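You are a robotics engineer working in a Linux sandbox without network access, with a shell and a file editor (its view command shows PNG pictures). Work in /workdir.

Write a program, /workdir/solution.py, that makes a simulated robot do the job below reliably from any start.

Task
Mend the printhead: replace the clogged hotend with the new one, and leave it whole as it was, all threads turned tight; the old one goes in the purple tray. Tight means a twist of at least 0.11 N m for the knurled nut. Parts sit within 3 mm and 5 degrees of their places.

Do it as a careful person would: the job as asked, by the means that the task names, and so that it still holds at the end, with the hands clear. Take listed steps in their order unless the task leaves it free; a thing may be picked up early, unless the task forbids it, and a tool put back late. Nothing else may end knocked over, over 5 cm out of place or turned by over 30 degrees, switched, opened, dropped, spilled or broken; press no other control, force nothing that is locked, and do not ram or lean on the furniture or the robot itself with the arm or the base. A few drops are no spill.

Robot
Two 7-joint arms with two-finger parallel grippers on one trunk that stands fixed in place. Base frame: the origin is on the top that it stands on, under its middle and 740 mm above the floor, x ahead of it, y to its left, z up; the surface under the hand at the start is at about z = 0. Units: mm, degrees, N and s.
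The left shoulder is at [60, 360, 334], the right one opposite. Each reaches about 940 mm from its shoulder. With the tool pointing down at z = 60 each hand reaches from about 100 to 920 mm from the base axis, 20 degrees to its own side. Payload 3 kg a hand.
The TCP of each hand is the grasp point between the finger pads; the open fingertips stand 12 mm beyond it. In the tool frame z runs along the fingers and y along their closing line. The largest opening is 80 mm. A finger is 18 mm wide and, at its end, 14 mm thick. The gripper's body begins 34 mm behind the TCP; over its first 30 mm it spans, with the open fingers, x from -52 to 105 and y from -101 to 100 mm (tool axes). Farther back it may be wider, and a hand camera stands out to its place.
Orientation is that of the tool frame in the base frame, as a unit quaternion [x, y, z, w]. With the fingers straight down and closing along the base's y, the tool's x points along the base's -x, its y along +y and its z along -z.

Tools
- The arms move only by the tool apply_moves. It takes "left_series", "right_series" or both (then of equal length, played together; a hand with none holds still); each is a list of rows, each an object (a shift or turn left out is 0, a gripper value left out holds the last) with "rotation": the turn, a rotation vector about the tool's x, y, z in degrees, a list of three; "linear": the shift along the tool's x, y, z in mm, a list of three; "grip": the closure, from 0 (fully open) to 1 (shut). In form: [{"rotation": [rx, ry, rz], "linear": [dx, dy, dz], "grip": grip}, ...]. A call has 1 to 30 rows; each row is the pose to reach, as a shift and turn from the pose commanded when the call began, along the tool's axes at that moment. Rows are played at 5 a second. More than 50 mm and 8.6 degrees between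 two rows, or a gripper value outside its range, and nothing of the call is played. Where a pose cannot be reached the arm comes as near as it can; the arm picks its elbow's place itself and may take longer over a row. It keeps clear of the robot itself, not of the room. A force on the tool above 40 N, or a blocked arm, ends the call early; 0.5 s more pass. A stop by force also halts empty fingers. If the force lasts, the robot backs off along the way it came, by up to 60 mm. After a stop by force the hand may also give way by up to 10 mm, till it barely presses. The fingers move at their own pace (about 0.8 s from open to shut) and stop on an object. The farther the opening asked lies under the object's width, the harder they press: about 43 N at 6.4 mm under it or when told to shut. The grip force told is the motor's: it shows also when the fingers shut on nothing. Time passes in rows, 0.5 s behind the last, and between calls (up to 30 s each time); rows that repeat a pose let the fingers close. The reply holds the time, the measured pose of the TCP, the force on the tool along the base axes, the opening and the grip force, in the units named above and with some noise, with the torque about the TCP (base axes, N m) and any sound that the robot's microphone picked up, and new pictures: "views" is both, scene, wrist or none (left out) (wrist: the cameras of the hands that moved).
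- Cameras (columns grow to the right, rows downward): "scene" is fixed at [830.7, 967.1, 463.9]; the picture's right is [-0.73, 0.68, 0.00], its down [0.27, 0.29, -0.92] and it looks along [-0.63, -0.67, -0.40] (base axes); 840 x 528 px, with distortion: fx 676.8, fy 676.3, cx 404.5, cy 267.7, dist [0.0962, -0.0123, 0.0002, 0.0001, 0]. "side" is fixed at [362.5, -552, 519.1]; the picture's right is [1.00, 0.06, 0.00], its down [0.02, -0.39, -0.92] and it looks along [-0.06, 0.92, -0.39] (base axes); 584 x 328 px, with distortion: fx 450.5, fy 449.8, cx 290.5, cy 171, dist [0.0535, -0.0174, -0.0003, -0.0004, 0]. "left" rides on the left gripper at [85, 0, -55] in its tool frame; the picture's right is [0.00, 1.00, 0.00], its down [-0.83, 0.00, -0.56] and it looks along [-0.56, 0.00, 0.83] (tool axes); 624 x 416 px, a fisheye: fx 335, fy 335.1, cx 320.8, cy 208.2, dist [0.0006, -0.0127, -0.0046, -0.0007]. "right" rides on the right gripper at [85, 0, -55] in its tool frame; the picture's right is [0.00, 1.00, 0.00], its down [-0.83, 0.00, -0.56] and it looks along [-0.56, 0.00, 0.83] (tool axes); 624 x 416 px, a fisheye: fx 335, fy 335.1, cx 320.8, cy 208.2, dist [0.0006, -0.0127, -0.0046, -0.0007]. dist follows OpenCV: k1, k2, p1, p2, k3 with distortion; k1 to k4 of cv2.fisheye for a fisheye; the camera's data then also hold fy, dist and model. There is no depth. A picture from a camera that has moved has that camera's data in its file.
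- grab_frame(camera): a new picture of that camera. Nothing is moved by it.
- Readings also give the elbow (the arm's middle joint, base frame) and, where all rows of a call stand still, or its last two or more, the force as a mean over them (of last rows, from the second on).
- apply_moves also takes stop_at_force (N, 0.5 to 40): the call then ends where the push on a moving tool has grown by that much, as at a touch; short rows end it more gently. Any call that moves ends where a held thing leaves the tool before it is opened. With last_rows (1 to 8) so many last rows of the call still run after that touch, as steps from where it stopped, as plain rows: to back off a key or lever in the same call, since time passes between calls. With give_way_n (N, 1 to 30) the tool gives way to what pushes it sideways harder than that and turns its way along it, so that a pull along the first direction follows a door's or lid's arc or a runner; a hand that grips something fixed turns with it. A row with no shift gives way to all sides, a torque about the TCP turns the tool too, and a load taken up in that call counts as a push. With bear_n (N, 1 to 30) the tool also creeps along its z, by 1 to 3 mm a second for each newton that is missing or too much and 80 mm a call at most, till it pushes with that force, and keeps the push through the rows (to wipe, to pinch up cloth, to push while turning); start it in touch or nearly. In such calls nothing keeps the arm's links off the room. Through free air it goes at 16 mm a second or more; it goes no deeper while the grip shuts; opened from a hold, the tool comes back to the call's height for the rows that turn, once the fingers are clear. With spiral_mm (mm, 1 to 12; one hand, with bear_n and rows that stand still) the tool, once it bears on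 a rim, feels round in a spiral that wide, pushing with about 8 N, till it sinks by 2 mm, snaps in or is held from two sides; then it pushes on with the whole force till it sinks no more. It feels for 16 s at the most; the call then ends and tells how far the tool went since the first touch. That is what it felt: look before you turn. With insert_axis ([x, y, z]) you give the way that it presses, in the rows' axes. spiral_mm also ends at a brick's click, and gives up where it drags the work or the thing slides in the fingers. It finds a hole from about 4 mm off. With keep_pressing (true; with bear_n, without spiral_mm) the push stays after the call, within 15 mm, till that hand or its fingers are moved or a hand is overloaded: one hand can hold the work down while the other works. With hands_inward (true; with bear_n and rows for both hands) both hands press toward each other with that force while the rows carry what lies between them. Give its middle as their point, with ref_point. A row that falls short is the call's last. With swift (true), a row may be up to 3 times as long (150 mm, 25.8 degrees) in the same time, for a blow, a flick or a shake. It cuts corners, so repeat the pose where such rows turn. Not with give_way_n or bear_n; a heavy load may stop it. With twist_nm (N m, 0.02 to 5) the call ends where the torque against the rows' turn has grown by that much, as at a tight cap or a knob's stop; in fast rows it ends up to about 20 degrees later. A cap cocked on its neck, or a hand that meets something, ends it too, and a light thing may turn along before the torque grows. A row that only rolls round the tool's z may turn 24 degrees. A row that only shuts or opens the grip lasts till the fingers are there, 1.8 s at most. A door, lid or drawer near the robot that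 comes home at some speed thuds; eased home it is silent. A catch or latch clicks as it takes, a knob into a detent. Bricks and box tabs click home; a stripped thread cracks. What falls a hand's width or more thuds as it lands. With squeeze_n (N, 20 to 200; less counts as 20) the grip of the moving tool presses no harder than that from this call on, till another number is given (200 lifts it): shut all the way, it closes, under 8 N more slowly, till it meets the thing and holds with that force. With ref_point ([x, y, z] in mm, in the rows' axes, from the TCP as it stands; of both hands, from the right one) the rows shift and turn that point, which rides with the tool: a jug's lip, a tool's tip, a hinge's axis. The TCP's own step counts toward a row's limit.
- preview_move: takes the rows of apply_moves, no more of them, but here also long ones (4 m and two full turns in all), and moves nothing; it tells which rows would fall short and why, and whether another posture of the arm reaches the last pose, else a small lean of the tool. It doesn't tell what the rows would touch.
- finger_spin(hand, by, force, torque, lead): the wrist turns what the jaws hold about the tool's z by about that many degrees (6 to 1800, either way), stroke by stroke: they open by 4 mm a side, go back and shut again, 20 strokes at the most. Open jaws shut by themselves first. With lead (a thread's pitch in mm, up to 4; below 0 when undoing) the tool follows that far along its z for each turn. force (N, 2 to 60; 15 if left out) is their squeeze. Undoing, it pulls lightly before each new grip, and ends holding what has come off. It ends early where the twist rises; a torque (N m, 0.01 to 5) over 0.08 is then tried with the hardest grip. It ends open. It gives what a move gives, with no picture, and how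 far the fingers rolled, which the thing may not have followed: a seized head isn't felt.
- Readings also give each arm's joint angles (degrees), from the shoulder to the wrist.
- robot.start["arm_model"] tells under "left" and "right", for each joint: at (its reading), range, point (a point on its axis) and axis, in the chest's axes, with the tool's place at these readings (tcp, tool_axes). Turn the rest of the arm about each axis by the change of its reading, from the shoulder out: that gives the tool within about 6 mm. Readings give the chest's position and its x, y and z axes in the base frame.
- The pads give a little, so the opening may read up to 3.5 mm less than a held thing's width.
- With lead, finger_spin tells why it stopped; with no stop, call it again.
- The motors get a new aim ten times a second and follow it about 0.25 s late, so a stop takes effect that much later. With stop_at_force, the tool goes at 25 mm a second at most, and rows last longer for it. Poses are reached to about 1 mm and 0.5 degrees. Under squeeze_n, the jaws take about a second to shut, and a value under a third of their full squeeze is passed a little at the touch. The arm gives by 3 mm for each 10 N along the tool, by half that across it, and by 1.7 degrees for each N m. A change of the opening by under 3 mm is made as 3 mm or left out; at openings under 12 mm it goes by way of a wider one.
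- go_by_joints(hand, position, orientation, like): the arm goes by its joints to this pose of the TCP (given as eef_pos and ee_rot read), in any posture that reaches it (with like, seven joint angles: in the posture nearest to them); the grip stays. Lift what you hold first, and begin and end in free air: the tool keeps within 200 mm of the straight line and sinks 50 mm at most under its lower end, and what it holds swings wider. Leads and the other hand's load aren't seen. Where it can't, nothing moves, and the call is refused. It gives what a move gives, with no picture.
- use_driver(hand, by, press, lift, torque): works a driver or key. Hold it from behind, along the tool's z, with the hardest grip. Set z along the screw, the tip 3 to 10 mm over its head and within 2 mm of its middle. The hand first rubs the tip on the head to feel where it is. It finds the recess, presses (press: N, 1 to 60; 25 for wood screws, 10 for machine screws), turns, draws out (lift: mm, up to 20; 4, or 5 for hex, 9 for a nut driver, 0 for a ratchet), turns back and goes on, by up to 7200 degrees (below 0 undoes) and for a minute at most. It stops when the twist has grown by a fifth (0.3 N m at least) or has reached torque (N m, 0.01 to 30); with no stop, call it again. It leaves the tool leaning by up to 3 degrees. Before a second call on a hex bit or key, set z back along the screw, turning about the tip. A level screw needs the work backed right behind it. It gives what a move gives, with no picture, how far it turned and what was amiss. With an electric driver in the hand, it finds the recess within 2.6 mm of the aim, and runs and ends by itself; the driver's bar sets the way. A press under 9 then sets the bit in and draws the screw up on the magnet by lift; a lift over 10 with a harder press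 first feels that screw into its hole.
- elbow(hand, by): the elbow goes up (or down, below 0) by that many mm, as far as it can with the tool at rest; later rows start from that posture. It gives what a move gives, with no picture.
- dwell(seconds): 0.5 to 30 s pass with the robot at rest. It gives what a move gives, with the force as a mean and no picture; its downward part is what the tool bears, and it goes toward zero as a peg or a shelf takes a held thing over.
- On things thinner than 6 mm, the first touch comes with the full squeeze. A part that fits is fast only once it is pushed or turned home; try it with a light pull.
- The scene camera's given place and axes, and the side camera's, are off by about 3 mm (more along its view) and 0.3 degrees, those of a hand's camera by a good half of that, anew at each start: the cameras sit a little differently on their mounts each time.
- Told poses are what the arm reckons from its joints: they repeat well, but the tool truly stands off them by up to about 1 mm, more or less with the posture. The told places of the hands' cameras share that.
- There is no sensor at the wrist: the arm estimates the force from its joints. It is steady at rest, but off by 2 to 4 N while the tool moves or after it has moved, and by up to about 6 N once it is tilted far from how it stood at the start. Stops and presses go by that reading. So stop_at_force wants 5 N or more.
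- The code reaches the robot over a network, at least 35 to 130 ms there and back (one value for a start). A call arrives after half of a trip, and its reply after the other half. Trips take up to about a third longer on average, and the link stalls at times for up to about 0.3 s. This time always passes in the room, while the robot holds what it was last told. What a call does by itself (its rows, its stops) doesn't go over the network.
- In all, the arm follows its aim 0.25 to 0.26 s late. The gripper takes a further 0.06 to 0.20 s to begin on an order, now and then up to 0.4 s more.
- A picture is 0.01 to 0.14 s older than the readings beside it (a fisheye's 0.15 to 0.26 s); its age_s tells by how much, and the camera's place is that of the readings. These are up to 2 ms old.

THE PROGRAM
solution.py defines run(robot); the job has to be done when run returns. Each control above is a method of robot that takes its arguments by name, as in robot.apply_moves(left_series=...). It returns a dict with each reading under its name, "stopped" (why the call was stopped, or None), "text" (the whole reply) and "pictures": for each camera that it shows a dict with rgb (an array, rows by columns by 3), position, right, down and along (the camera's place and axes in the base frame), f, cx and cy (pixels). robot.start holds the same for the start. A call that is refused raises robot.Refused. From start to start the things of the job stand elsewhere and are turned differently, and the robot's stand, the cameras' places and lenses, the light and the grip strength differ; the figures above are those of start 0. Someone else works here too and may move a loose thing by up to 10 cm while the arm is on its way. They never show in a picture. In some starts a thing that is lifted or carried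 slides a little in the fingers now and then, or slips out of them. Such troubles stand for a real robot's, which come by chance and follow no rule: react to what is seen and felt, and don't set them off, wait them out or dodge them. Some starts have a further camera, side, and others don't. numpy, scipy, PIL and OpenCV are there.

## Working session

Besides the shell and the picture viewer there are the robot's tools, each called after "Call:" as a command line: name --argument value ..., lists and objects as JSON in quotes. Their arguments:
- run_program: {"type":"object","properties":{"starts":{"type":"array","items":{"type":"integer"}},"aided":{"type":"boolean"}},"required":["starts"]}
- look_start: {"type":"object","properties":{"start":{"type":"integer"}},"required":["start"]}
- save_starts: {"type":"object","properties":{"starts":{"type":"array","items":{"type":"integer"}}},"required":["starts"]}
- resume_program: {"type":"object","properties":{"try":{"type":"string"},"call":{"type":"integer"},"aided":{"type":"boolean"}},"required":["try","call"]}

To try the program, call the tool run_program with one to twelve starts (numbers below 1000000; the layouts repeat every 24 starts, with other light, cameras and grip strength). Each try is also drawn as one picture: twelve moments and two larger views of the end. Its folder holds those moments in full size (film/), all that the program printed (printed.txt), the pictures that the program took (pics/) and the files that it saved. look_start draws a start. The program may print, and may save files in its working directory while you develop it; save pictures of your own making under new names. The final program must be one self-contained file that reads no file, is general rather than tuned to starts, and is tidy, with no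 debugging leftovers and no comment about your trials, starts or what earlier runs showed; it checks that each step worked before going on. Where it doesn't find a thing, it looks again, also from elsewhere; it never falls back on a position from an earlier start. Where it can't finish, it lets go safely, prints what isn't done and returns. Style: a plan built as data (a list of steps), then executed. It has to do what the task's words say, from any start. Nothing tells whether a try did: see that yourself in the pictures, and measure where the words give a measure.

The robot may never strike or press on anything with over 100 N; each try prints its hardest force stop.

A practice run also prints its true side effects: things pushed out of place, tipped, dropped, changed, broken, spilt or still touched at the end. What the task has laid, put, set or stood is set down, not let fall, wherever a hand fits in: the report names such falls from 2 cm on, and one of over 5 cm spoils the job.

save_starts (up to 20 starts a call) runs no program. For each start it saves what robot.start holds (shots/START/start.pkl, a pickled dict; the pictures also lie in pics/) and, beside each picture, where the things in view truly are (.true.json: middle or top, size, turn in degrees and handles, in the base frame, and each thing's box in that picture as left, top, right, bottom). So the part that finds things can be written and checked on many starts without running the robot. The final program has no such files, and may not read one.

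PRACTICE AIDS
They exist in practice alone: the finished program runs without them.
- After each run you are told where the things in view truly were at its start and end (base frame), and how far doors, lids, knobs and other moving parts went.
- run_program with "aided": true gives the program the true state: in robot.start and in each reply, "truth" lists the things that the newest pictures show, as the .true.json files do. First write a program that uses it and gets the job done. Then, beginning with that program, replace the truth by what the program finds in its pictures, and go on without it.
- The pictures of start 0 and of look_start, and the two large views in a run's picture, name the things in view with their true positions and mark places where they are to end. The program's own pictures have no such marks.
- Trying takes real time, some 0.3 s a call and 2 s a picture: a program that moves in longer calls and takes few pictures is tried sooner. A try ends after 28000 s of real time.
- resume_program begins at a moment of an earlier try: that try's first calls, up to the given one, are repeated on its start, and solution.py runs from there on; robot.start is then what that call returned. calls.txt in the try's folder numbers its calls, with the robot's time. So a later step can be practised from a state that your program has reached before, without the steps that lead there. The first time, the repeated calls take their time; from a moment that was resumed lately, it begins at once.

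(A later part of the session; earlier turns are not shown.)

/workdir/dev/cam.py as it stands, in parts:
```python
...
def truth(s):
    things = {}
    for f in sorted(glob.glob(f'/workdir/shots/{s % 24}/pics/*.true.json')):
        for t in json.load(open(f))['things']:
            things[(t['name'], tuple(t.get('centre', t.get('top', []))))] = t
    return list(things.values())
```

View /tmp/m.png

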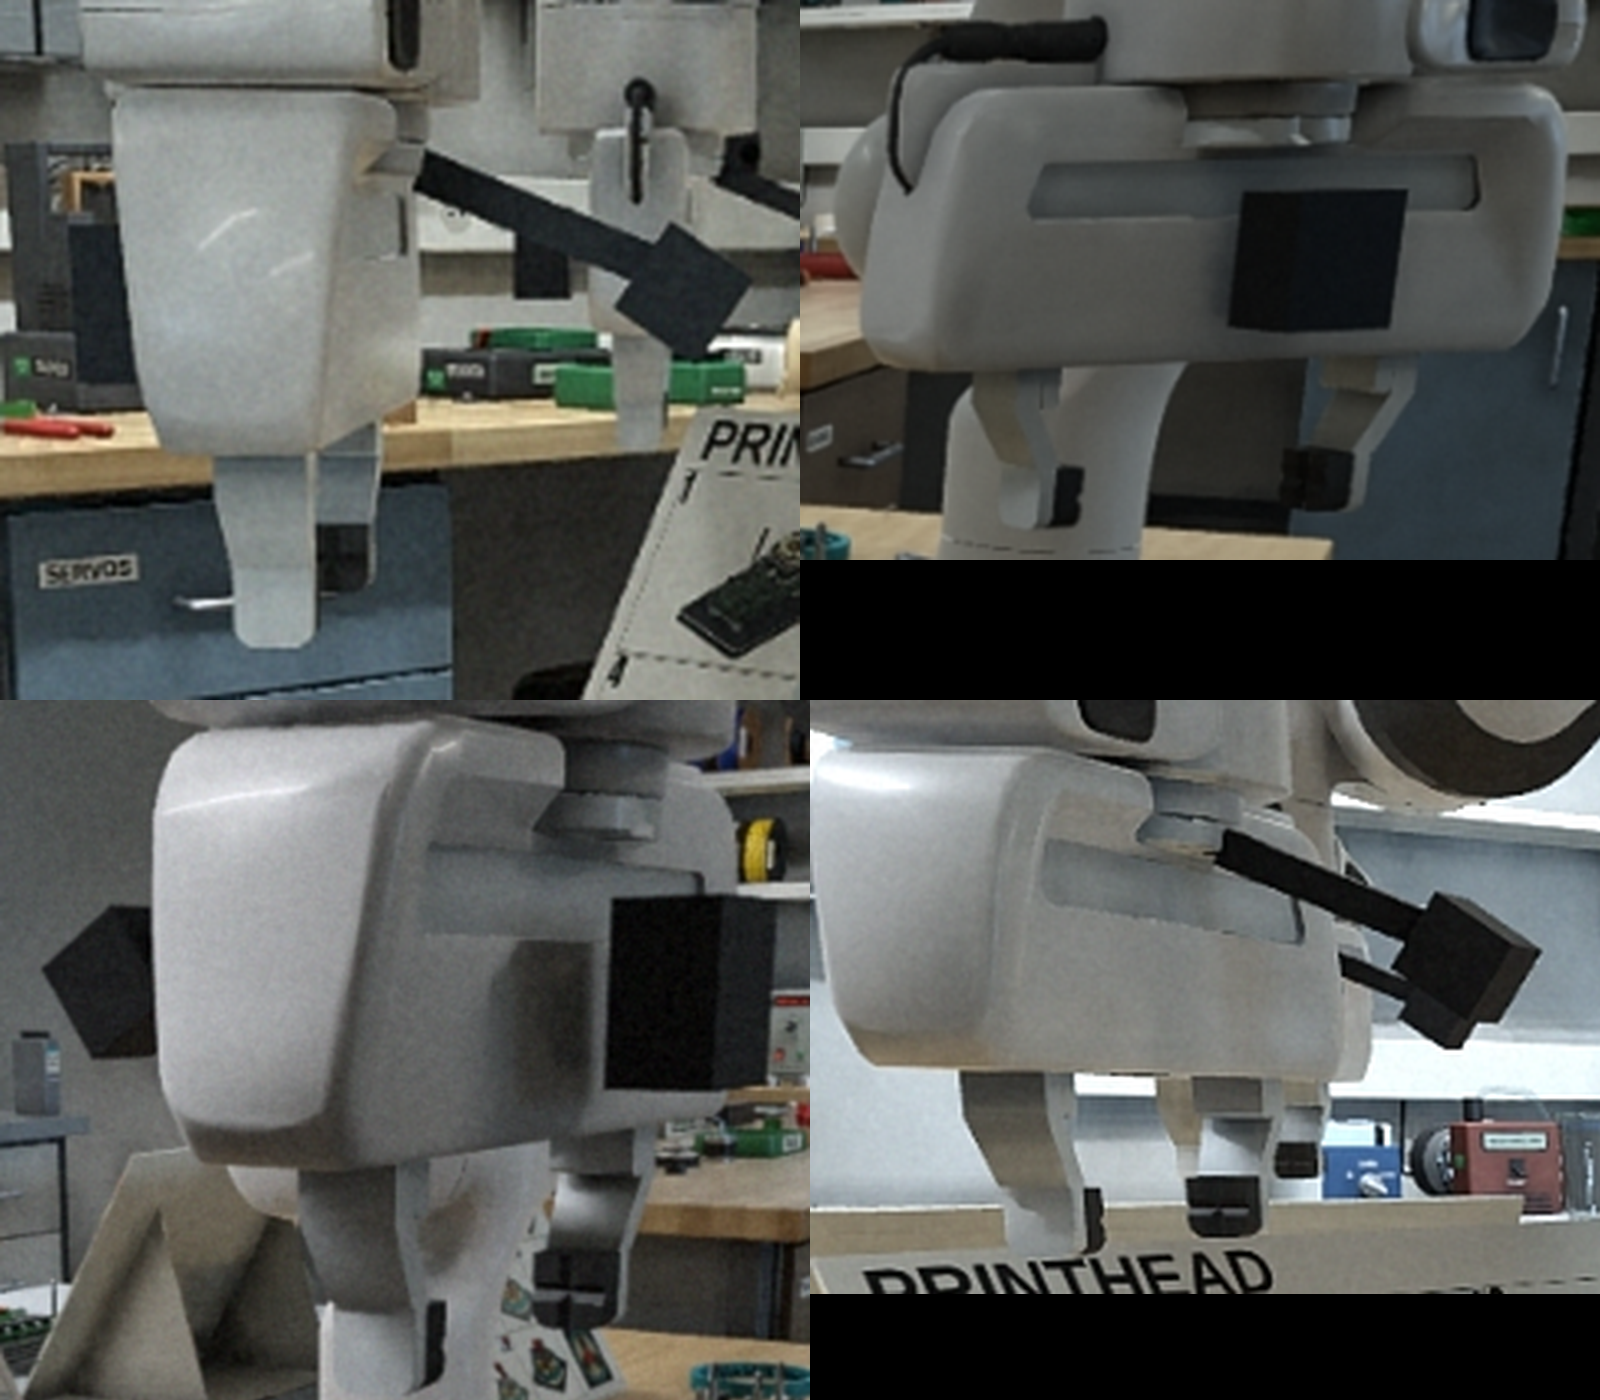

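```bash
cd /workdir; cat > /tmp/o.py <<'EOF'
import sys; sys.path.insert(0,'/workdir/dev')
from cam import *
acc={}
for s in range(24):
    T=truth(s); g=[t for t in T if t['name']=='fan grille'][0]
    a=np.radians(g['yaw']); R=np.array([[np.cos(a),np.sin(a)],[-np.sin(a),np.cos(a)]])
    for t in T:
        if t['name'] in('head carriage','neck clamp','cooling duct','knurled nut','clogged hotend','fan shroud','head fan'):
            d=R@(np.array(t['centre'][:2])-g['centre'][:2]); n=t['name']+('+' if d[0]>10 else '')
            acc.setdefault(n,[]).append(d)
for n,v in acc.items(): print(n,np.mean(v,0).round(2),np.std(v,0).round(2))
EOF
python3 /tmp/o.py
cat > dev/base.py <<'EOF'
import numpy as np, cv2, json, pickle, time, os
from scipy.spatial.transform import Rotation as Rot
START = int(os.getcwd().split('start')[-1].split('_')[0]) if 'start' in os.getcwd() else -1
LOG = open('log.txt', 'a')
def log(*a):
    print(*a, file=LOG, flush=True)
def rz(a): return Rot.from_euler('z', a, degrees=True).as_matrix()
def ry(a): return Rot.from_euler('y', a, degrees=True).as_matrix()
def rx(a): return Rot.from_euler('x', a, degrees=True).as_matrix()
def down(yaw, tilt=0.0):
    """tool pointing down; yaw 0: tool x = -base x. tilt about tool y"""
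    return rz(yaw) @ np.diag([-1., 1., -1.]) @ ry(tilt)
def tr(rep, *names):
    return [(x['name'], x.get('centre'), x.get('yaw'), x.get('tilt')) for x in rep.get('truth', []) if x['name'] in names]
OFF = {'head carriage': 24.5, 'neck clamp': 20, 'cooling duct': -29, 'fan shroud': 0, 'head fan': 0, 'fan grille': 0, 'clogged hotend': -3.4}
def head(rep):
    T = rep['truth']; c = [t for t in T if t['name'] == 'head carriage'][0]
    H = rz(c['yaw']); O = np.array(c['centre']) - H @ [0, OFF['head carriage'], 0]
    os_ = [np.array(t['centre']) - H @ [0, OFF[t['name']], 0] for t in T if t['name'] in OFF]
    os_ = [o for o in os_ if np.hypot(*(o - O)[:2]) < 1.5]
    O = np.mean(os_, 0); O[2] = 0
    return O, H, c['yaw']

class Arm:
    def __init__(s, robot, hand):
        s.r, s.h = robot, hand; s.t = time.time(); s.n = 0
        s.take(robot.start, 'start')
    def take(s, rep, what=''):
        s.rep = rep; s.n += 1
        s.p = np.array(rep[s.h + '_eef_pos'], float)
        s.R = Rot.from_quat(rep[s.h + '_ee_rot']).as_matrix()
        s.F = np.array(rep[s.h + '_contact_force'], float)
        s.w = rep[s.h + '_grip_width']; s.q = np.array(rep[s.h + '_joint angles'])
        t = time.time()
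        extra = [l for l in rep['text'].split('\n') if not l.startswith(('left_', 'right_', 'chest', 'clock', 'left joints', 'right joints'))]
        log('%6.1f %4.0fs %-10s' % (rep['clock'], t - s.t, what), s.p, 'F', s.F, 'M', rep[s.h + '_moment'], 'w', s.w, rep[s.h + '_grip_force'], 'q', s.q.round().astype(int).tolist(), *extra); s.t = t
        return rep
    def rows(s, rows, what='rows', **kw):
        return s.take(s.r.apply_moves(**{s.h + '_series': rows}, **kw), what)
    def go(s, p=None, R=None, grip=None, step=40., hold=0, via=(), what='go', **kw):
        p = s.p if p is None else np.array(p, float); R = s.R if R is None else R
        pts = []; a, A = s.p, s.R
        for b, B in list(via) + [(p, R)]:
            b = np.array(b, float); rv = Rot.from_matrix(A.T @ B).as_rotvec(degrees=True)
            n = max(1, int(np.ceil(max(np.linalg.norm(b - a) / step, np.linalg.norm(rv) / 8.3))))
            pts += [(a + (b - a) * k / n, A @ Rot.from_rotvec(rv * k / n, degrees=True).as_matrix()) for k in range(1, n + 1)]
            a, A = b, B
        pts += [pts[-1]] * hold
        while pts:
            rows = [{'linear': (s.R.T @ (q - s.p)).tolist(), 'rotation': Rot.from_matrix(s.R.T @ Q).as_rotvec(degrees=True).tolist()} for q, Q in pts[:30]]
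            pts = pts[30:]
            if grip is not None:
                for r in rows: r['grip'] = grip
            rep = s.rows(rows, what, **kw)
            if rep['stopped']: break
        log('        err', (s.p - p).round(2), Rot.from_matrix(R.T @ s.R).as_rotvec(degrees=True).round(2))
        return rep
    def width(s, w, **kw):
        return s.rows([{'grip': 1 - w / 80}], 'grip %.0f' % w, **kw)
    def snap(s, name='', cam=None):
        rep = s.r.grab_frame(camera=cam or s.h); pic = rep['pictures'][cam or s.h]
        pickle.dump(dict(pic=pic, p=s.p, R=s.R, w=s.w, q=s.q, truth=rep.get('truth'), name=name), open('shot_%s.pkl' % name, 'wb'))
        log('        snap', name)
        return rep
EOF
cat > dev/e4.py <<'EOF'
PARTS = ('head carriage', 'knurled nut', 'fan grille', 'head fan', 'fan shroud', 'neck clamp', 'cooling duct', 'clogged hotend', 'new hotend')
def run(robot):
    var = START // 24 % 4
    a = Arm(robot, 'right')
    O, H, yaw = head(robot.start)
    W = lambda x, y, z: O + H @ np.array([x, y, z], float)
    def relocate():
        nonlocal O, H, yaw
        O, H, yaw = head(a.rep); log('        head', O.round(1), yaw)
    a.go(W(0, 0, 160), down(yaw - 90), via=[([381, -557, 360], a.R), (W(0, 0, 340), down(yaw - 90))]); a.snap('h0')
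    a.go(W(0, 0, 150), down(yaw)); a.snap('h1')
    a.go(W(0, 0, 150), down(yaw + 70)); a.snap('h2')
    spots = iter([(500, -200), (545, -175), (480, -280), (600, -130), (520, -110), (740, -330), (680, -410)])
    def park(name, zt):
        x, y = next(spots); R = down(yaw - 90) if name[:3] != 'nut' else a.R
        a.go([x, y, zt + 25], R, via=[([x, y, a.p[2]], R)]); a.snap(name + '_held')
        log(tr(a.rep, *PARTS))
        a.go([x, y, zt + 0.3], step=15); a.width(min(80, a.w + 14))
        a.go([x, y, 70]); a.snap(name + '_parked'); log(tr(a.rep, *PARTS))
    for k, (nx, ny) in enumerate([(20, -20), (-20, 20)]):
        relocate()
        a.go(W(nx, ny, 130), grip=1 - 28 / 80, via=[([a.p[0], a.p[1], 130], a.R)])
        turn = 100 - a.q[6]; n = int(abs(turn) // 24) + 1
        a.rows([{'rotation': [0, 0, turn * (i + 1) / n]} for i in range(n)], 'wind')
        a.go(W(nx, ny, 105.5), step=15); a.snap('nut%d_open' % k)
        S = 288; z0 = 105.5
        for j in range(9):
            g = 1 - (15 if var % 2 == 0 else 16.5) / 80
            dz = -0.7 * S / 360
            rows = [{'grip': g}] + [{'rotation': [0, 0, -24 * i], 'linear': [0, 0, dz * i / 12]} for i in range(1, 13)]
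            if j < 8:
                rows += [dict(rows[-1], grip=1 - 25 / 80)]
                nb = 12 if var < 2 else 8
                rows += [{'rotation': [0, 0, -S + S * i / nb], 'linear': [0, 0, dz if j < 7 else 0]} for i in range(1, nb + 1)]
            try:
                a.rows(rows, 'stroke', swift=var >= 2)
            except robot.Refused as e:
                log('refused', e); print('refused', e); return
            log(tr(a.rep, 'knurled nut', 'head carriage'))
        a.snap('nut%d_undone' % k)
        a.go(a.p + [0, 0, 15], step=5, stop_at_force=6); log(tr(a.rep, 'knurled nut', 'head carriage')); a.snap('nut%d_lifted' % k)
        a.go(a.p + [0, 0, 10], down(yaw - 90))
        park('nut%d' % k, 13.5)
    for name, y, zb, zt, w in [('grille', 0, 84, 96.7, 50), ('fan', 0, 69, 82.5, 50), ('shroud', 0, 59, 71.8, 53), ('duct', -23, 45, 67.7, 52), ('clamp', 20, 45, 67.7, 52)]:
        relocate(); R = down(yaw - 90)
        a.go(W(0, y, 150), R, via=[([a.p[0], a.p[1], 150], a.R)], grip=1 - (w + 10) / 80); a.snap(name + '_top')
        if name in ('duct', 'shroud'):
            a.go(W(0, 0, 140), down(yaw + (0 if var % 2 else -180), 20 if var < 2 else 0)); a.snap(name + '_top2'); a.go(W(0, y, 150), R)
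        a.go(W(0, y, zt + 5)); a.go(W(0, y, zt - (3 if name == 'clamp' else 0)), step=3, stop_at_force=5)
        if a.rep['stopped']: a.go(W(0, y, zt))
        a.width(w - 4); a.snap(name + '_grip')
        a.go(W(0, y, zt + 101 - zb + 8), step=12, stop_at_force=10); a.snap(name + '_lifted')
        park(name, zt - zb)
    relocate()
    a.go(W(0, 0, 135), down(yaw - 90), via=[([a.p[0], a.p[1], 135], a.R)], grip=1 - 30 / 80); a.snap('hot0')
    a.go(W(0, -10, 125), down(yaw - 90, 25)); a.snap('hot1')
    a.go(W(0, 0, 125), down(yaw, 0)); a.snap('hot2')
    a.go(W(0, 0, 125), down(yaw - 90, 0))
    a.go(W(0, 0, 72)); a.go(W(0, 0, 52), step=2, stop_at_force=5); a.snap('probe'); log(tr(a.rep, *PARTS))
    a.go(W(0, 0, 125))
    print('done', a.rep['clock'])
EOF
cat dev/base.py dev/e4.py > solution.py
```

```text
head carriage [ 0.04 24.05] [0.34 0.37]
neck clamp [-2.000e-02  2.005e+01] [0.39 0.35]
cooling duct [ 1.000e-02 -2.893e+01] [0.39 0.38]
fan shroud [0. 0.] [0. 0.]
head fan [0. 0.] [0. 0.]
knurled nut [-19.99  20.09] [0.37 0.3 ]
knurled nut+ [ 19.98 -19.87] [0.44 0.46]
clogged hotend [-0.06 -3.47] [0.31 0.39]
```

```bash
cd /workdir; sed -i "s/'head carriage': 24.5/'head carriage': 24/; s/'clogged hotend': -3.4/'clogged hotend': -3.5/" dev/base.py; cat dev/base.py dev/e4.py > solution.py; python3 -m py_compile solution.py
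```

```text
(no output)
```

Call:
run_program --starts '[4,28,52,76]' --aided true

```text
start 4: the program ran to its end; ended at 249 s after 140 calls; force stops 1, the hardest at 40 N; side effects: none; picture: runs/006_start4/film.png
truly, at the start (base frame, mm): head carriage middle [551.0, -374.0, 51.0], turned 118.0 degrees; new hotend middle [669.0, -227.0, 11.0], turned -63.0 degrees; neck clamp middle [555.0, -372.0, 52.0], turned 118.0 degrees; cooling duct middle [598.0, -349.0, 52.0], turned 118.0 degrees; fan shroud middle [572.0, -363.0, 64.0], turned 118.0 degrees; head fan middle [572.0, -363.0, 76.0], turned 118.0 degrees; fan grille middle [572.0, -363.0, 88.0], turned 118.0 degrees; knurled nut middle [564.0, -390.0, 98.0], turned 118.0 degrees; knurled nut middle [581.0, -336.0, 98.0], turned 118.0 degrees; clogged hotend middle [576.0, -361.0, 45.0], turned 118.0 degrees; purple tray top [378.0, -81.0, 4.0], turned 132.0 degrees; leaflet middle [360.0, -526.0, 133.0], turned 142.0 degrees; purple tray middle [378.0, -81.0, 14.0], turned 132.0 degrees; sun gear middle [195.0, -293.0, 19.0], turned 131.0 degrees
truly, at the end (base frame, mm): head carriage middle [552.0, -373.0, 51.0], turned 117.0 degrees; new hotend middle [669.0, -227.0, 11.0], turned -63.0 degrees; neck clamp middle [680.0, -410.0, 7.0], turned 117.0 degrees; cooling duct middle [747.0, -332.0, 7.0], turned 112.0 degrees; fan shroud middle [544.0, -143.0, 12.0], turned 126.0 degrees; head fan middle [601.0, -130.0, 8.0], turned 117.0 degrees; fan grille middle [480.0, -279.0, 4.0], turned 119.0 degrees; knurled nut middle [546.0, -175.0, 6.0], turned -16.0 degrees; knurled nut middle [499.0, -200.0, 6.0], turned -21.0 degrees; clogged hotend middle [576.0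, -360.0, 45.0], turned 118.0 degrees; purple tray top [378.0, -81.0, 4.0], turned 132.0 degrees; leaflet middle [359.0, -526.0, 133.0], turned 142.0 degrees; purple tray middle [378.0, -81.0, 14.0], turned 132.0 degrees; sun gear middle [195.0, -293.0, 19.0], turned 131.0 degrees
done 248.6

start 28: the program ran to its end; ended at 245 s after 140 calls; force stops 1, the hardest at 40 N; side effects: none; picture: runs/006_start28/film.png
truly, at the start (base frame, mm): head carriage middle [551.0, -374.0, 51.0], turned 118.0 degrees; new hotend middle [669.0, -227.0, 11.0], turned -63.0 degrees; neck clamp middle [555.0, -372.0, 52.0], turned 118.0 degrees; cooling duct middle [598.0, -349.0, 52.0], turned 118.0 degrees; fan shroud middle [572.0, -363.0, 64.0], turned 118.0 degrees; head fan middle [572.0, -363.0, 76.0], turned 118.0 degrees; fan grille middle [572.0, -363.0, 88.0], turned 118.0 degrees; knurled nut middle [564.0, -390.0, 98.0], turned 118.0 degrees; knurled nut middle [581.0, -336.0, 98.0], turned 118.0 degrees; clogged hotend middle [576.0, -361.0, 45.0], turned 118.0 degrees; purple tray top [378.0, -81.0, 4.0], turned 132.0 degrees; leaflet middle [360.0, -526.0, 133.0], turned 142.0 degrees; purple tray middle [378.0, -81.0, 14.0], turned 132.0 degrees; sun gear middle [195.0, -293.0, 19.0], turned 131.0 degrees
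truly, at the end (base frame, mm): head carriage middle [551.0, -374.0, 51.0], turned 118.0 degrees; new hotend middle [669.0, -227.0, 11.0], turned -63.0 degrees; neck clamp middle [680.0, -409.0, 7.0], turned 117.0 degrees; cooling duct middle [746.0, -327.0, 7.0], turned 118.0 degrees; fan shroud middle [548.0, -142.0, 12.0], turned 122.0 degrees; head fan middle [588.0, -243.0, 8.0], turned 117.0 degrees; fan grille middle [478.0, -279.0, 4.0], turned 118.0 degrees; knurled nut middle [544.0, -176.0, 6.0], turned 15.0 degrees; knurled nut middle [499.0, -201.0, 6.0], turned -17.0 degrees; clogged hotend middle [576.0, -361.0, 45.0], turned 118.0 degrees; purple tray top [378.0, -81.0, 4.0], turned 132.0 degrees; leaflet middle [360.0, -526.0, 133.0], turned 142.0 degrees; purple tray middle [378.0, -81.0, 14.0], turned 132.0 degrees; sun gear middle [195.0, -293.0, 19.0], turned 131.0 degrees
done 245.1

start 52: the program ran to its end; ended at 15 s after 11 calls; force stops 0; side effects: none; picture: runs/006_start52/film.png
truly, at the start (base frame, mm): head carriage middle [551.0, -374.0, 51.0], turned 118.0 degrees; new hotend middle [669.0, -227.0, 11.0], turned -63.0 degrees; neck clamp middle [555.0, -372.0, 52.0], turned 118.0 degrees; cooling duct middle [598.0, -349.0, 52.0], turned 118.0 degrees; fan shroud middle [572.0, -363.0, 64.0], turned 118.0 degrees; head fan middle [572.0, -363.0, 76.0], turned 118.0 degrees; fan grille middle [572.0, -363.0, 88.0], turned 118.0 degrees; knurled nut middle [564.0, -390.0, 98.0], turned 118.0 degrees; knurled nut middle [581.0, -336.0, 98.0], turned 118.0 degrees; clogged hotend middle [576.0, -361.0, 45.0], turned 118.0 degrees; purple tray top [378.0, -81.0, 4.0], turned 132.0 degrees; leaflet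 middle [360.0, -526.0, 133.0], turned 142.0 degrees; purple tray middle [378.0, -81.0, 14.0], turned 132.0 degrees; sun gear middle [195.0, -293.0, 19.0], turned 131.0 degrees
truly, at the end (base frame, mm): head carriage middle [551.0, -374.0, 51.0], turned 118.0 degrees; new hotend middle [669.0, -227.0, 11.0], turned -63.0 degrees; neck clamp middle [555.0, -372.0, 52.0], turned 118.0 degrees; cooling duct middle [598.0, -349.0, 52.0], turned 118.0 degrees; fan shroud middle [572.0, -363.0, 64.0], turned 118.0 degrees; head fan middle [572.0, -363.0, 76.0], turned 118.0 degrees; fan grille middle [572.0, -363.0, 88.0], turned 118.0 degrees; knurled nut middle [564.0, -390.0, 98.0], turned 118.0 degrees; knurled nut middle [581.0, -336.0, 98.0], turned 118.0 degrees; clogged hotend middle [576.0, -361.0, 45.0], turned 118.0 degrees; purple tray top [378.0, -81.0, 4.0], turned 132.0 degrees; leaflet middle [360.0, -526.0, 133.0], turned 142.0 degrees; purple tray middle [378.0, -81.0, 14.0], turned 132.0 degrees; sun gear middle [195.0, -293.0, 19.0], turned 131.0 degrees
refused row 15 steps farther than a row can; nothing moved

start 76: the program ran to its end; ended at 15 s after 11 calls; force stops 0; side effects: none; picture: runs/006_start76/film.png
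truly, at the start (base frame, mm): head carriage middle [551.0, -374.0, 51.0], turned 118.0 degrees; new hotend middle [669.0, -227.0, 11.0], turned -63.0 degrees; neck clamp middle [555.0, -372.0, 52.0], turned 118.0 degrees; cooling duct middle [598.0, -349.0, 52.0], turned 118.0 degrees; fan shroud middle [572.0, -363.0, 64.0], turned 118.0 degrees; head fan middle [572.0, -363.0, 76.0], turned 118.0 degrees; fan grille middle [572.0, -363.0, 88.0], turned 118.0 degrees; knurled nut middle [564.0, -390.0, 98.0], turned 118.0 degrees; knurled nut middle [581.0, -336.0, 98.0], turned 118.0 degrees; clogged hotend middle [576.0, -361.0, 45.0], turned 118.0 degrees; purple tray top [378.0, -81.0, 4.0], turned 132.0 degrees; leaflet middle [360.0, -526.0, 133.0], turned 142.0 degrees; purple tray middle [378.0, -81.0, 14.0], turned 132.0 degrees
truly, at the end (base frame, mm): head carriage middle [551.0, -374.0, 51.0], turned 118.0 degrees; new hotend middle [669.0, -227.0, 11.0], turned -63.0 degrees; neck clamp middle [555.0, -372.0, 52.0], turned 118.0 degrees; cooling duct middle [598.0, -349.0, 52.0], turned 118.0 degrees; fan shroud middle [572.0, -363.0, 64.0], turned 118.0 degrees; head fan middle [572.0, -363.0, 76.0], turned 118.0 degrees; fan grille middle [572.0, -363.0, 88.0], turned 118.0 degrees; knurled nut middle [564.0, -390.0, 98.0], turned 118.0 degrees; knurled nut middle [581.0, -336.0, 98.0], turned 118.0 degrees; clogged hotend middle [576.0, -361.0, 45.0], turned 118.0 degrees; purple tray top [378.0, -81.0, 4.0], turned 132.0 degrees; leaflet middle [360.0, -526.0, 133.0], turned 142.0 degrees; purple tray middle [378.0, -81.0, 14.0], turned 132.0 degrees; sun gear middle [195.0, -293.0, 19.0], turned 131.0 degrees
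refused row 15 steps farther than a row can; nothing moved
```

```bash
cd /workdir; ls runs | tail -4; grep -v "^\[(" runs/006_start4/log.txt | grep -v "snap\|err" | cut -c1-220 | head -60
```

```text
006_start28
006_start4
006_start52
006_start76
   0.0    0s start      [ 381.4 -557.1  319.1] F [0.  0.1 0. ] M [0.0, 0.0, 0.0] w 80.0 0.1 q [-32, -30, 1, 150, 0, 60, -32]
   3.4    7s go         [ 572.1 -363.1  159.9] F [ 0.9 -0.5  1. ] M [0.27, 0.07, 0.03] w 80.0 0.0 q [-15, 10, 14, 135, -4, 36, -25]
   6.3    8s go         [ 572.1 -362.5  150. ] F [-0.7 -1.3 -0.1] M [0.28, -0.1, 0.06] w 80.0 0.1 q [-28, 12, 27, 135, -10, 35, -111]
   8.9    8s go         [ 572.5 -363.6  149.8] F [-0.6 -0.4 -0.5] M [0.11, -0.17, 0.0] w 80.0 0.0 q [-37, 14, 36, 135, -14, 34, -178]
        head [ 572.3 -362.8    0. ] 118.0
  10.5    5s go         [ 580.5 -335.5  130.2] F [-0.2 -1.3 -0.7] M [0.24, -0.23, 0.02] w 28.3 0.1 q [-33, 18, 34, 133, -18, 33, -173]
  13.5    7s wind       [ 580.7 -335.5  130.6] F [-0.5 -0.1 -1.4] M [0.13, -0.06, -0.04] w 28.3 0.0 q [10, 15, -7, 134, 3, 32, 86]
  14.5    5s go         [ 580.4 -335.4  105.1] F [-0.6 -0.3 -0.9] M [0.13, -0.03, 0.07] w 28.3 0.1 q [10, 18, -6, 134, 4, 28, 84]
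  21.0   52s stroke     [ 580.4 -335.3  105.7] F [-0.2 -1.  -0.8] M [0.22, -0.07, 0.08] w 25.0 0.1 q [10, 18, -7, 134, 5, 28, 84]
  27.2   48s stroke     [ 580.9 -335.3  106.3] F [ 0.1 -0.4  0.5] M [0.16, -0.17, -0.05] w 25.3 0.1 q [11, 18, -7, 133, 5, 29, 84]
  33.5   51s stroke     [ 580.4 -335.5  106.6] F [ 0.5  0.3 -0.8] M [0.19, -0.06, -0.11] w 25.0 0.1 q [11, 18, -7, 134, 5, 28, 84]
  39.6   34s stroke     [ 580.6 -335.6  107.7] F [-0.8 -1.2 -1.2] M [0.27, -0.16, -0.05] w 25.2 0.1 q [10, 18, -7, 134, 5, 29, 84]
  46.1   40s stroke     [ 580.2 -335.7  108.2] F [ 0.1 -0.8  0.1] M [0.19, -0.03, 0.11] w 25.0 0.1 q [10, 18, -7, 134, 5, 28, 84]
  52.4   34s stroke     [ 580.7 -335.8  108.4] F [ 0.1 -0.9  0.1] M [0.23, -0.02, 0.02] w 25.3 0.1 q [10, 18, -7, 134, 5, 29, 84]
  58.7   37s stroke     [ 580.6 -335.5  109.1] F [-0.6 -1.3 -0.4] M [0.16, 0.01, -0.05] w 25.0 0.1 q [10, 18, -7, 133, 4, 29, 85]
  65.1   39s stroke     [ 580.4 -335.4  109. ] F [-0.1 -0.8  0.3] M [0.32, -0.03, -0.09] w 25.4 0.0 q [11, 18, -8, 134, 5, 29, 84]
  68.7   40s stroke     [ 580.2 -335.1  109.5] F [-1.6  0.2 -0.4] M [0.43, -0.08, -0.16] w 17.1 19.7 q [-42, 24, 42, 132, -30, 33, -180]
  70.0   13s go         [ 580.5 -335.3  124.5] F [-0.3 -1.1 -1.8] M [0.18, 0.06, -0.2] w 17.1 18.8 q [-43, 22, 44, 132, -27, 34, -181]
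  75.1   22s go         [ 580.1 -335.7  134.6] F [-0.2 -2.  -0.8] M [0.21, -0.06, -0.14] w 17.1 19.2 q [-14, 15, 16, 133, -7, 33, -21]
  77.1   10s go         [ 500.6 -199.2   38.4] F [-0.2 -0.9 -1. ] M [0.1, -0.09, 0.2] w 17.1 19.7 q [1, 24, 15, 141, -21, 17, 7]
  78.2    7s go         [ 499.8 -200.1   14.1] F [-0.1 -2.1  0.3] M [0.31, -0.02, 0.04] w 17.1 19.2 q [4, 28, 12, 140, -23, 14, 9]
  79.4    4s grip 31    [ 499.8 -200.2   14.1] F [-0.1 -2.2  0.8] M [0.3, -0.05, 0.0] w 31.0 0.1 q [4, 28, 12, 140, -23, 14, 9]
  80.5    2s go         [ 500.  -200.6   70.3] F [ 0.8 -1.6 -1.7] M [0.15, -0.01, 0.1] w 31.0 0.0 q [-2, 19, 19, 143, -17, 20, 4]
        head [ 571.9 -361.9    0. ] 118.0
  82.6    6s go         [ 565.4 -388.3  129.5] F [ 0.1 -0.6 -1. ] M [0.01, 0.18, -0.06] w 28.1 0.1 q [-19, 13, 16, 136, -6, 31, -27]
  84.4    3s wind       [ 565.1 -388.3  129.6] F [-0.6 -0.5 -0.2] M [0.14, -0.17, 0.11] w 28.1 0.0 q [-1, 13, -3, 136, 1, 31, 95]
  85.4    2s go         [ 563.3 -388.8  106. ] F [ 0.1 -1.  -0.2] M [0.38, -0.09, 0.07] w 28.1 0.0 q [-1, 16, -2, 137, 2, 28, 94]
  91.9   68s stroke     [ 563.5 -389.3  106.1] F [-0.9 -1.7 -0.9] M [0.32, -0.21, 0.0] w 25.2 0.1 q [-2, 16, -1, 137, 2, 27, 95]
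  98.3   82s stroke     [ 563.3 -388.9  107. ] F [ 0.  -1.4 -0.7] M [0.27, -0.03, -0.01] w 25.1 0.1 q [-2, 16, -1, 137, 1, 28, 95]
 104.8   63s stroke     [ 563.4 -389.1  107.5] F [-1.5 -0.9 -1.9] M [0.11, -0.28, 0.03] w 25.3 0.0 q [-3, 16, -1, 137, 1, 28, 96]
 111.3   88s stroke     [ 563.5 -389.1  108.3] F [-0.2 -1.4 -0.1] M [0.27, 0.02, 0.03] w 25.0 0.1 q [-2, 16, -1, 137, 1, 28, 95]
 117.7   80s stroke     [ 563.5 -389.   109.2] F [-0.5 -1.5 -1.3] M [0.26, -0.14, -0.06] w 25.2 0.1 q [-3, 16, -1, 136, 1, 28, 96]
 124.1   81s stroke     [ 563.6 -389.3  109.5] F [-0.3 -1.2  0. ] M [0.15, -0.03, -0.01] w 25.3 0.0 q [-3, 15, -1, 137, 1, 28, 95]
 130.3   58s stroke     [ 563.7 -388.8  110.2] F [-0.2 -0.5 -0.2] M [0.21, -0.1, -0.02] w 25.0 0.0 q [-2, 15, -1, 136, 1, 28, 95]
 136.5   60s stroke     [ 563.4 -388.7  109.9] F [-0.9 -1.1 -0.5] M [0.17, -0.1, -0.13] w 25.4 0.0 q [-1, 15, -2, 137, 1, 28, 95]
 140.1   56s stroke     [ 564.  -389.2  110.9] F [ 2.  -1.4 -0.2] M [0.2, -0.2, -0.18] w 17.1 19.8 q [-53, 23, 47, 135, -31, 33, -171]
 141.5   22s go         [ 563.7 -388.7  125.4] F [ 0.4 -0.8 -0.8] M [0.02, -0.07, -0.21] w 17.1 20.0 q [-55, 21, 49, 135, -28, 34, -172]
 146.2   20s go         [ 563.4 -388.9  135.1] F [ 0.2 -0.9 -0.9] M [0.26, -0.01, -0.14] w 17.1 19.2 q [-27, 13, 23, 137, -10, 32, -24]
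 148.6    9s go         [ 545.  -174.1   40.2] F [-1.2 -1.3 -0.9] M [0.21, -0.29, -0.08] w 17.1 19.5 q [-5, 30, 22, 131, -28, 24, 13]
 149.7    7s go         [ 545.8 -175.3   16.2] F [-1.8 -1.3  5.2] M [0.25, -0.09, 0.11] w 17.1 20.0 q [-3, 34, 20, 129, -30, 21, 14]
 151.3    4s grip 31    [ 545.8 -175.2   16.2] F [-1.1 -1.3 -0.5] M [0.2, -0.09, 0.12] w 31.0 0.0 q [-3, 34, 20, 129, -30, 22, 14]
 152.5    2s go         [ 544.9 -174.5   67.3] F [ 0.  -1.3 -1.5] M [0.18, -0.06, -0.09] w 31.0 0.0 q [-7, 26, 25, 132, -25, 26, 10]
        head [ 571.3 -362.5    0. ] 118.0
 155.3    7s go         [ 570.6 -363.4  150.5] F [ 0.3 -0.9 -2. ] M [0.06, 0.12, 0.09] w 60.0 0.0 q [-44, 15, 43, 135, -18, 36, -16]
 156.4    5s go         [ 571.7 -362.   101.3] F [-1.3 -0.3 -0.8] M [0.11, -0.21, 0.1] w 60.0 0.1 q [-39, 22, 36, 134, -27, 31, -9]
 157.4    2s go         [ 571.4 -362.    96.4] F [-0.6 -1.5 -0.6] M [0.3, 0.0, 0.13] w 60.0 0.1 q [-39, 23, 36, 134, -27, 30, -9]
 158.4    7s grip 46    [ 571.4 -362.    96.6] F [-0.3 -1.4 -0.5] M [0.27, -0.03, 0.11] w 49.3 23.5 q [-39, 23, 36, 134, -27, 30, -9]
 160.2   18s go         [ 571.  -362.6  121.7] F [-0.1 -0.6 -0.7] M [0.18, -0.22, -0.18] w 49.3 23.6 q [-41, 19, 39, 135, -23, 32, -12]
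 162.4   23s go         [ 479.7 -280.4   37.9] F [-2.1 -2.1  0.8] M [0.19, -0.24, -0.11] w 49.3 23.7 q [-26, 23, 28, 147, -42, 16, 14]
 163.7   38s go         [ 480.2 -279.8   28.3] F [-3.5 -2.5 -0.9] M [0.27, -0.33, 0.04] w 49.3 24.0 q [-21, 24, 24, 146, -47, 15, 20] stops so far: 1, the hardest at 40 N stopped in row 2 (right hand): the force on the t
 164.7   23s grip 63    [ 480.5 -280.1   27.8] F [-0.2 -1.1  0.5] M [0.22, -0.1, 0.09] w 63.2 0.0 q [-21, 25, 24, 146, -46, 15, 19] stops so far: 1, the hardest at 40 N
 165.7   15s go         [ 480.  -280.2   69.7] F [-0.4 -1.4 -0.6] M [0.29, -0.16, -0.16] w 63.2 0.1 q [-29, 17, 34, 149, -34, 19, 10] stops so far: 1, the hardest at 40 N
        head [ 573.2 -361.8    0. ] 117.0
 167.8    9s go         [ 573.4 -362.8  149.7] F [ 0.1 -0.2 -0.7] M [-0.06, -0.02, 0.06] w 60.3 0.1 q [-45, 16, 43, 134, -18, 36, -15] stops so far: 1, the hardest at 40 N
 169.0    7s go         [ 573.6 -361.    87.3] F [-0.8 -1.3  0.2] M [0.22, -0.08, 0.17] w 60.3 0.0 q [-38, 24, 35, 133, -29, 29, -7] stops so far: 1, the hardest at 40 N
 170.0    3s go         [ 572.4 -361.4   82.7] F [-0.4 -0.3  0.4] M [0.07, -0.07, 0.08] w 60.3 0.0 q [-37, 25, 34, 133, -29, 28, -7] stops so far: 1, the hardest at 40 N
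 171.0    9s grip 46    [ 572.4 -361.5   82.9] F [-0.6 -0.4  0.5] M [0.06, -0.07, 0.08] w 49.5 24.2 q [-37, 25, 34, 133, -29, 28, -7] stops so far: 1, the hardest at 40 N
 173.3   22s go         [ 573.1 -362.1  122.2] F [ 0.1 -0.7 -1. ] M [0.18, -0.21, -0.03] w 49.5 23.5 q [-41, 19, 39, 134, -23, 32, -12] stops so far: 1, the hardest at 40 N
 177.3   23s go         [ 601.2 -129.6   39.2] F [-0.4 -0.4  0.9] M [0.15, -0.04, 0.03] w 49.5 23.8 q [-40, 73, 69, 111, -80, 65, 39] stops so far: 1, the hardest at 40 N
 178.5    7s go         [ 599.8 -130.1   14. ] F [-0.8 -1.4  0.1] M [0.22, -0.15, 0.06] w 49.5 24.0 q [-38, 74, 66, 110, -82, 62, 39] stops so far: 1, the hardest at 40 N
```

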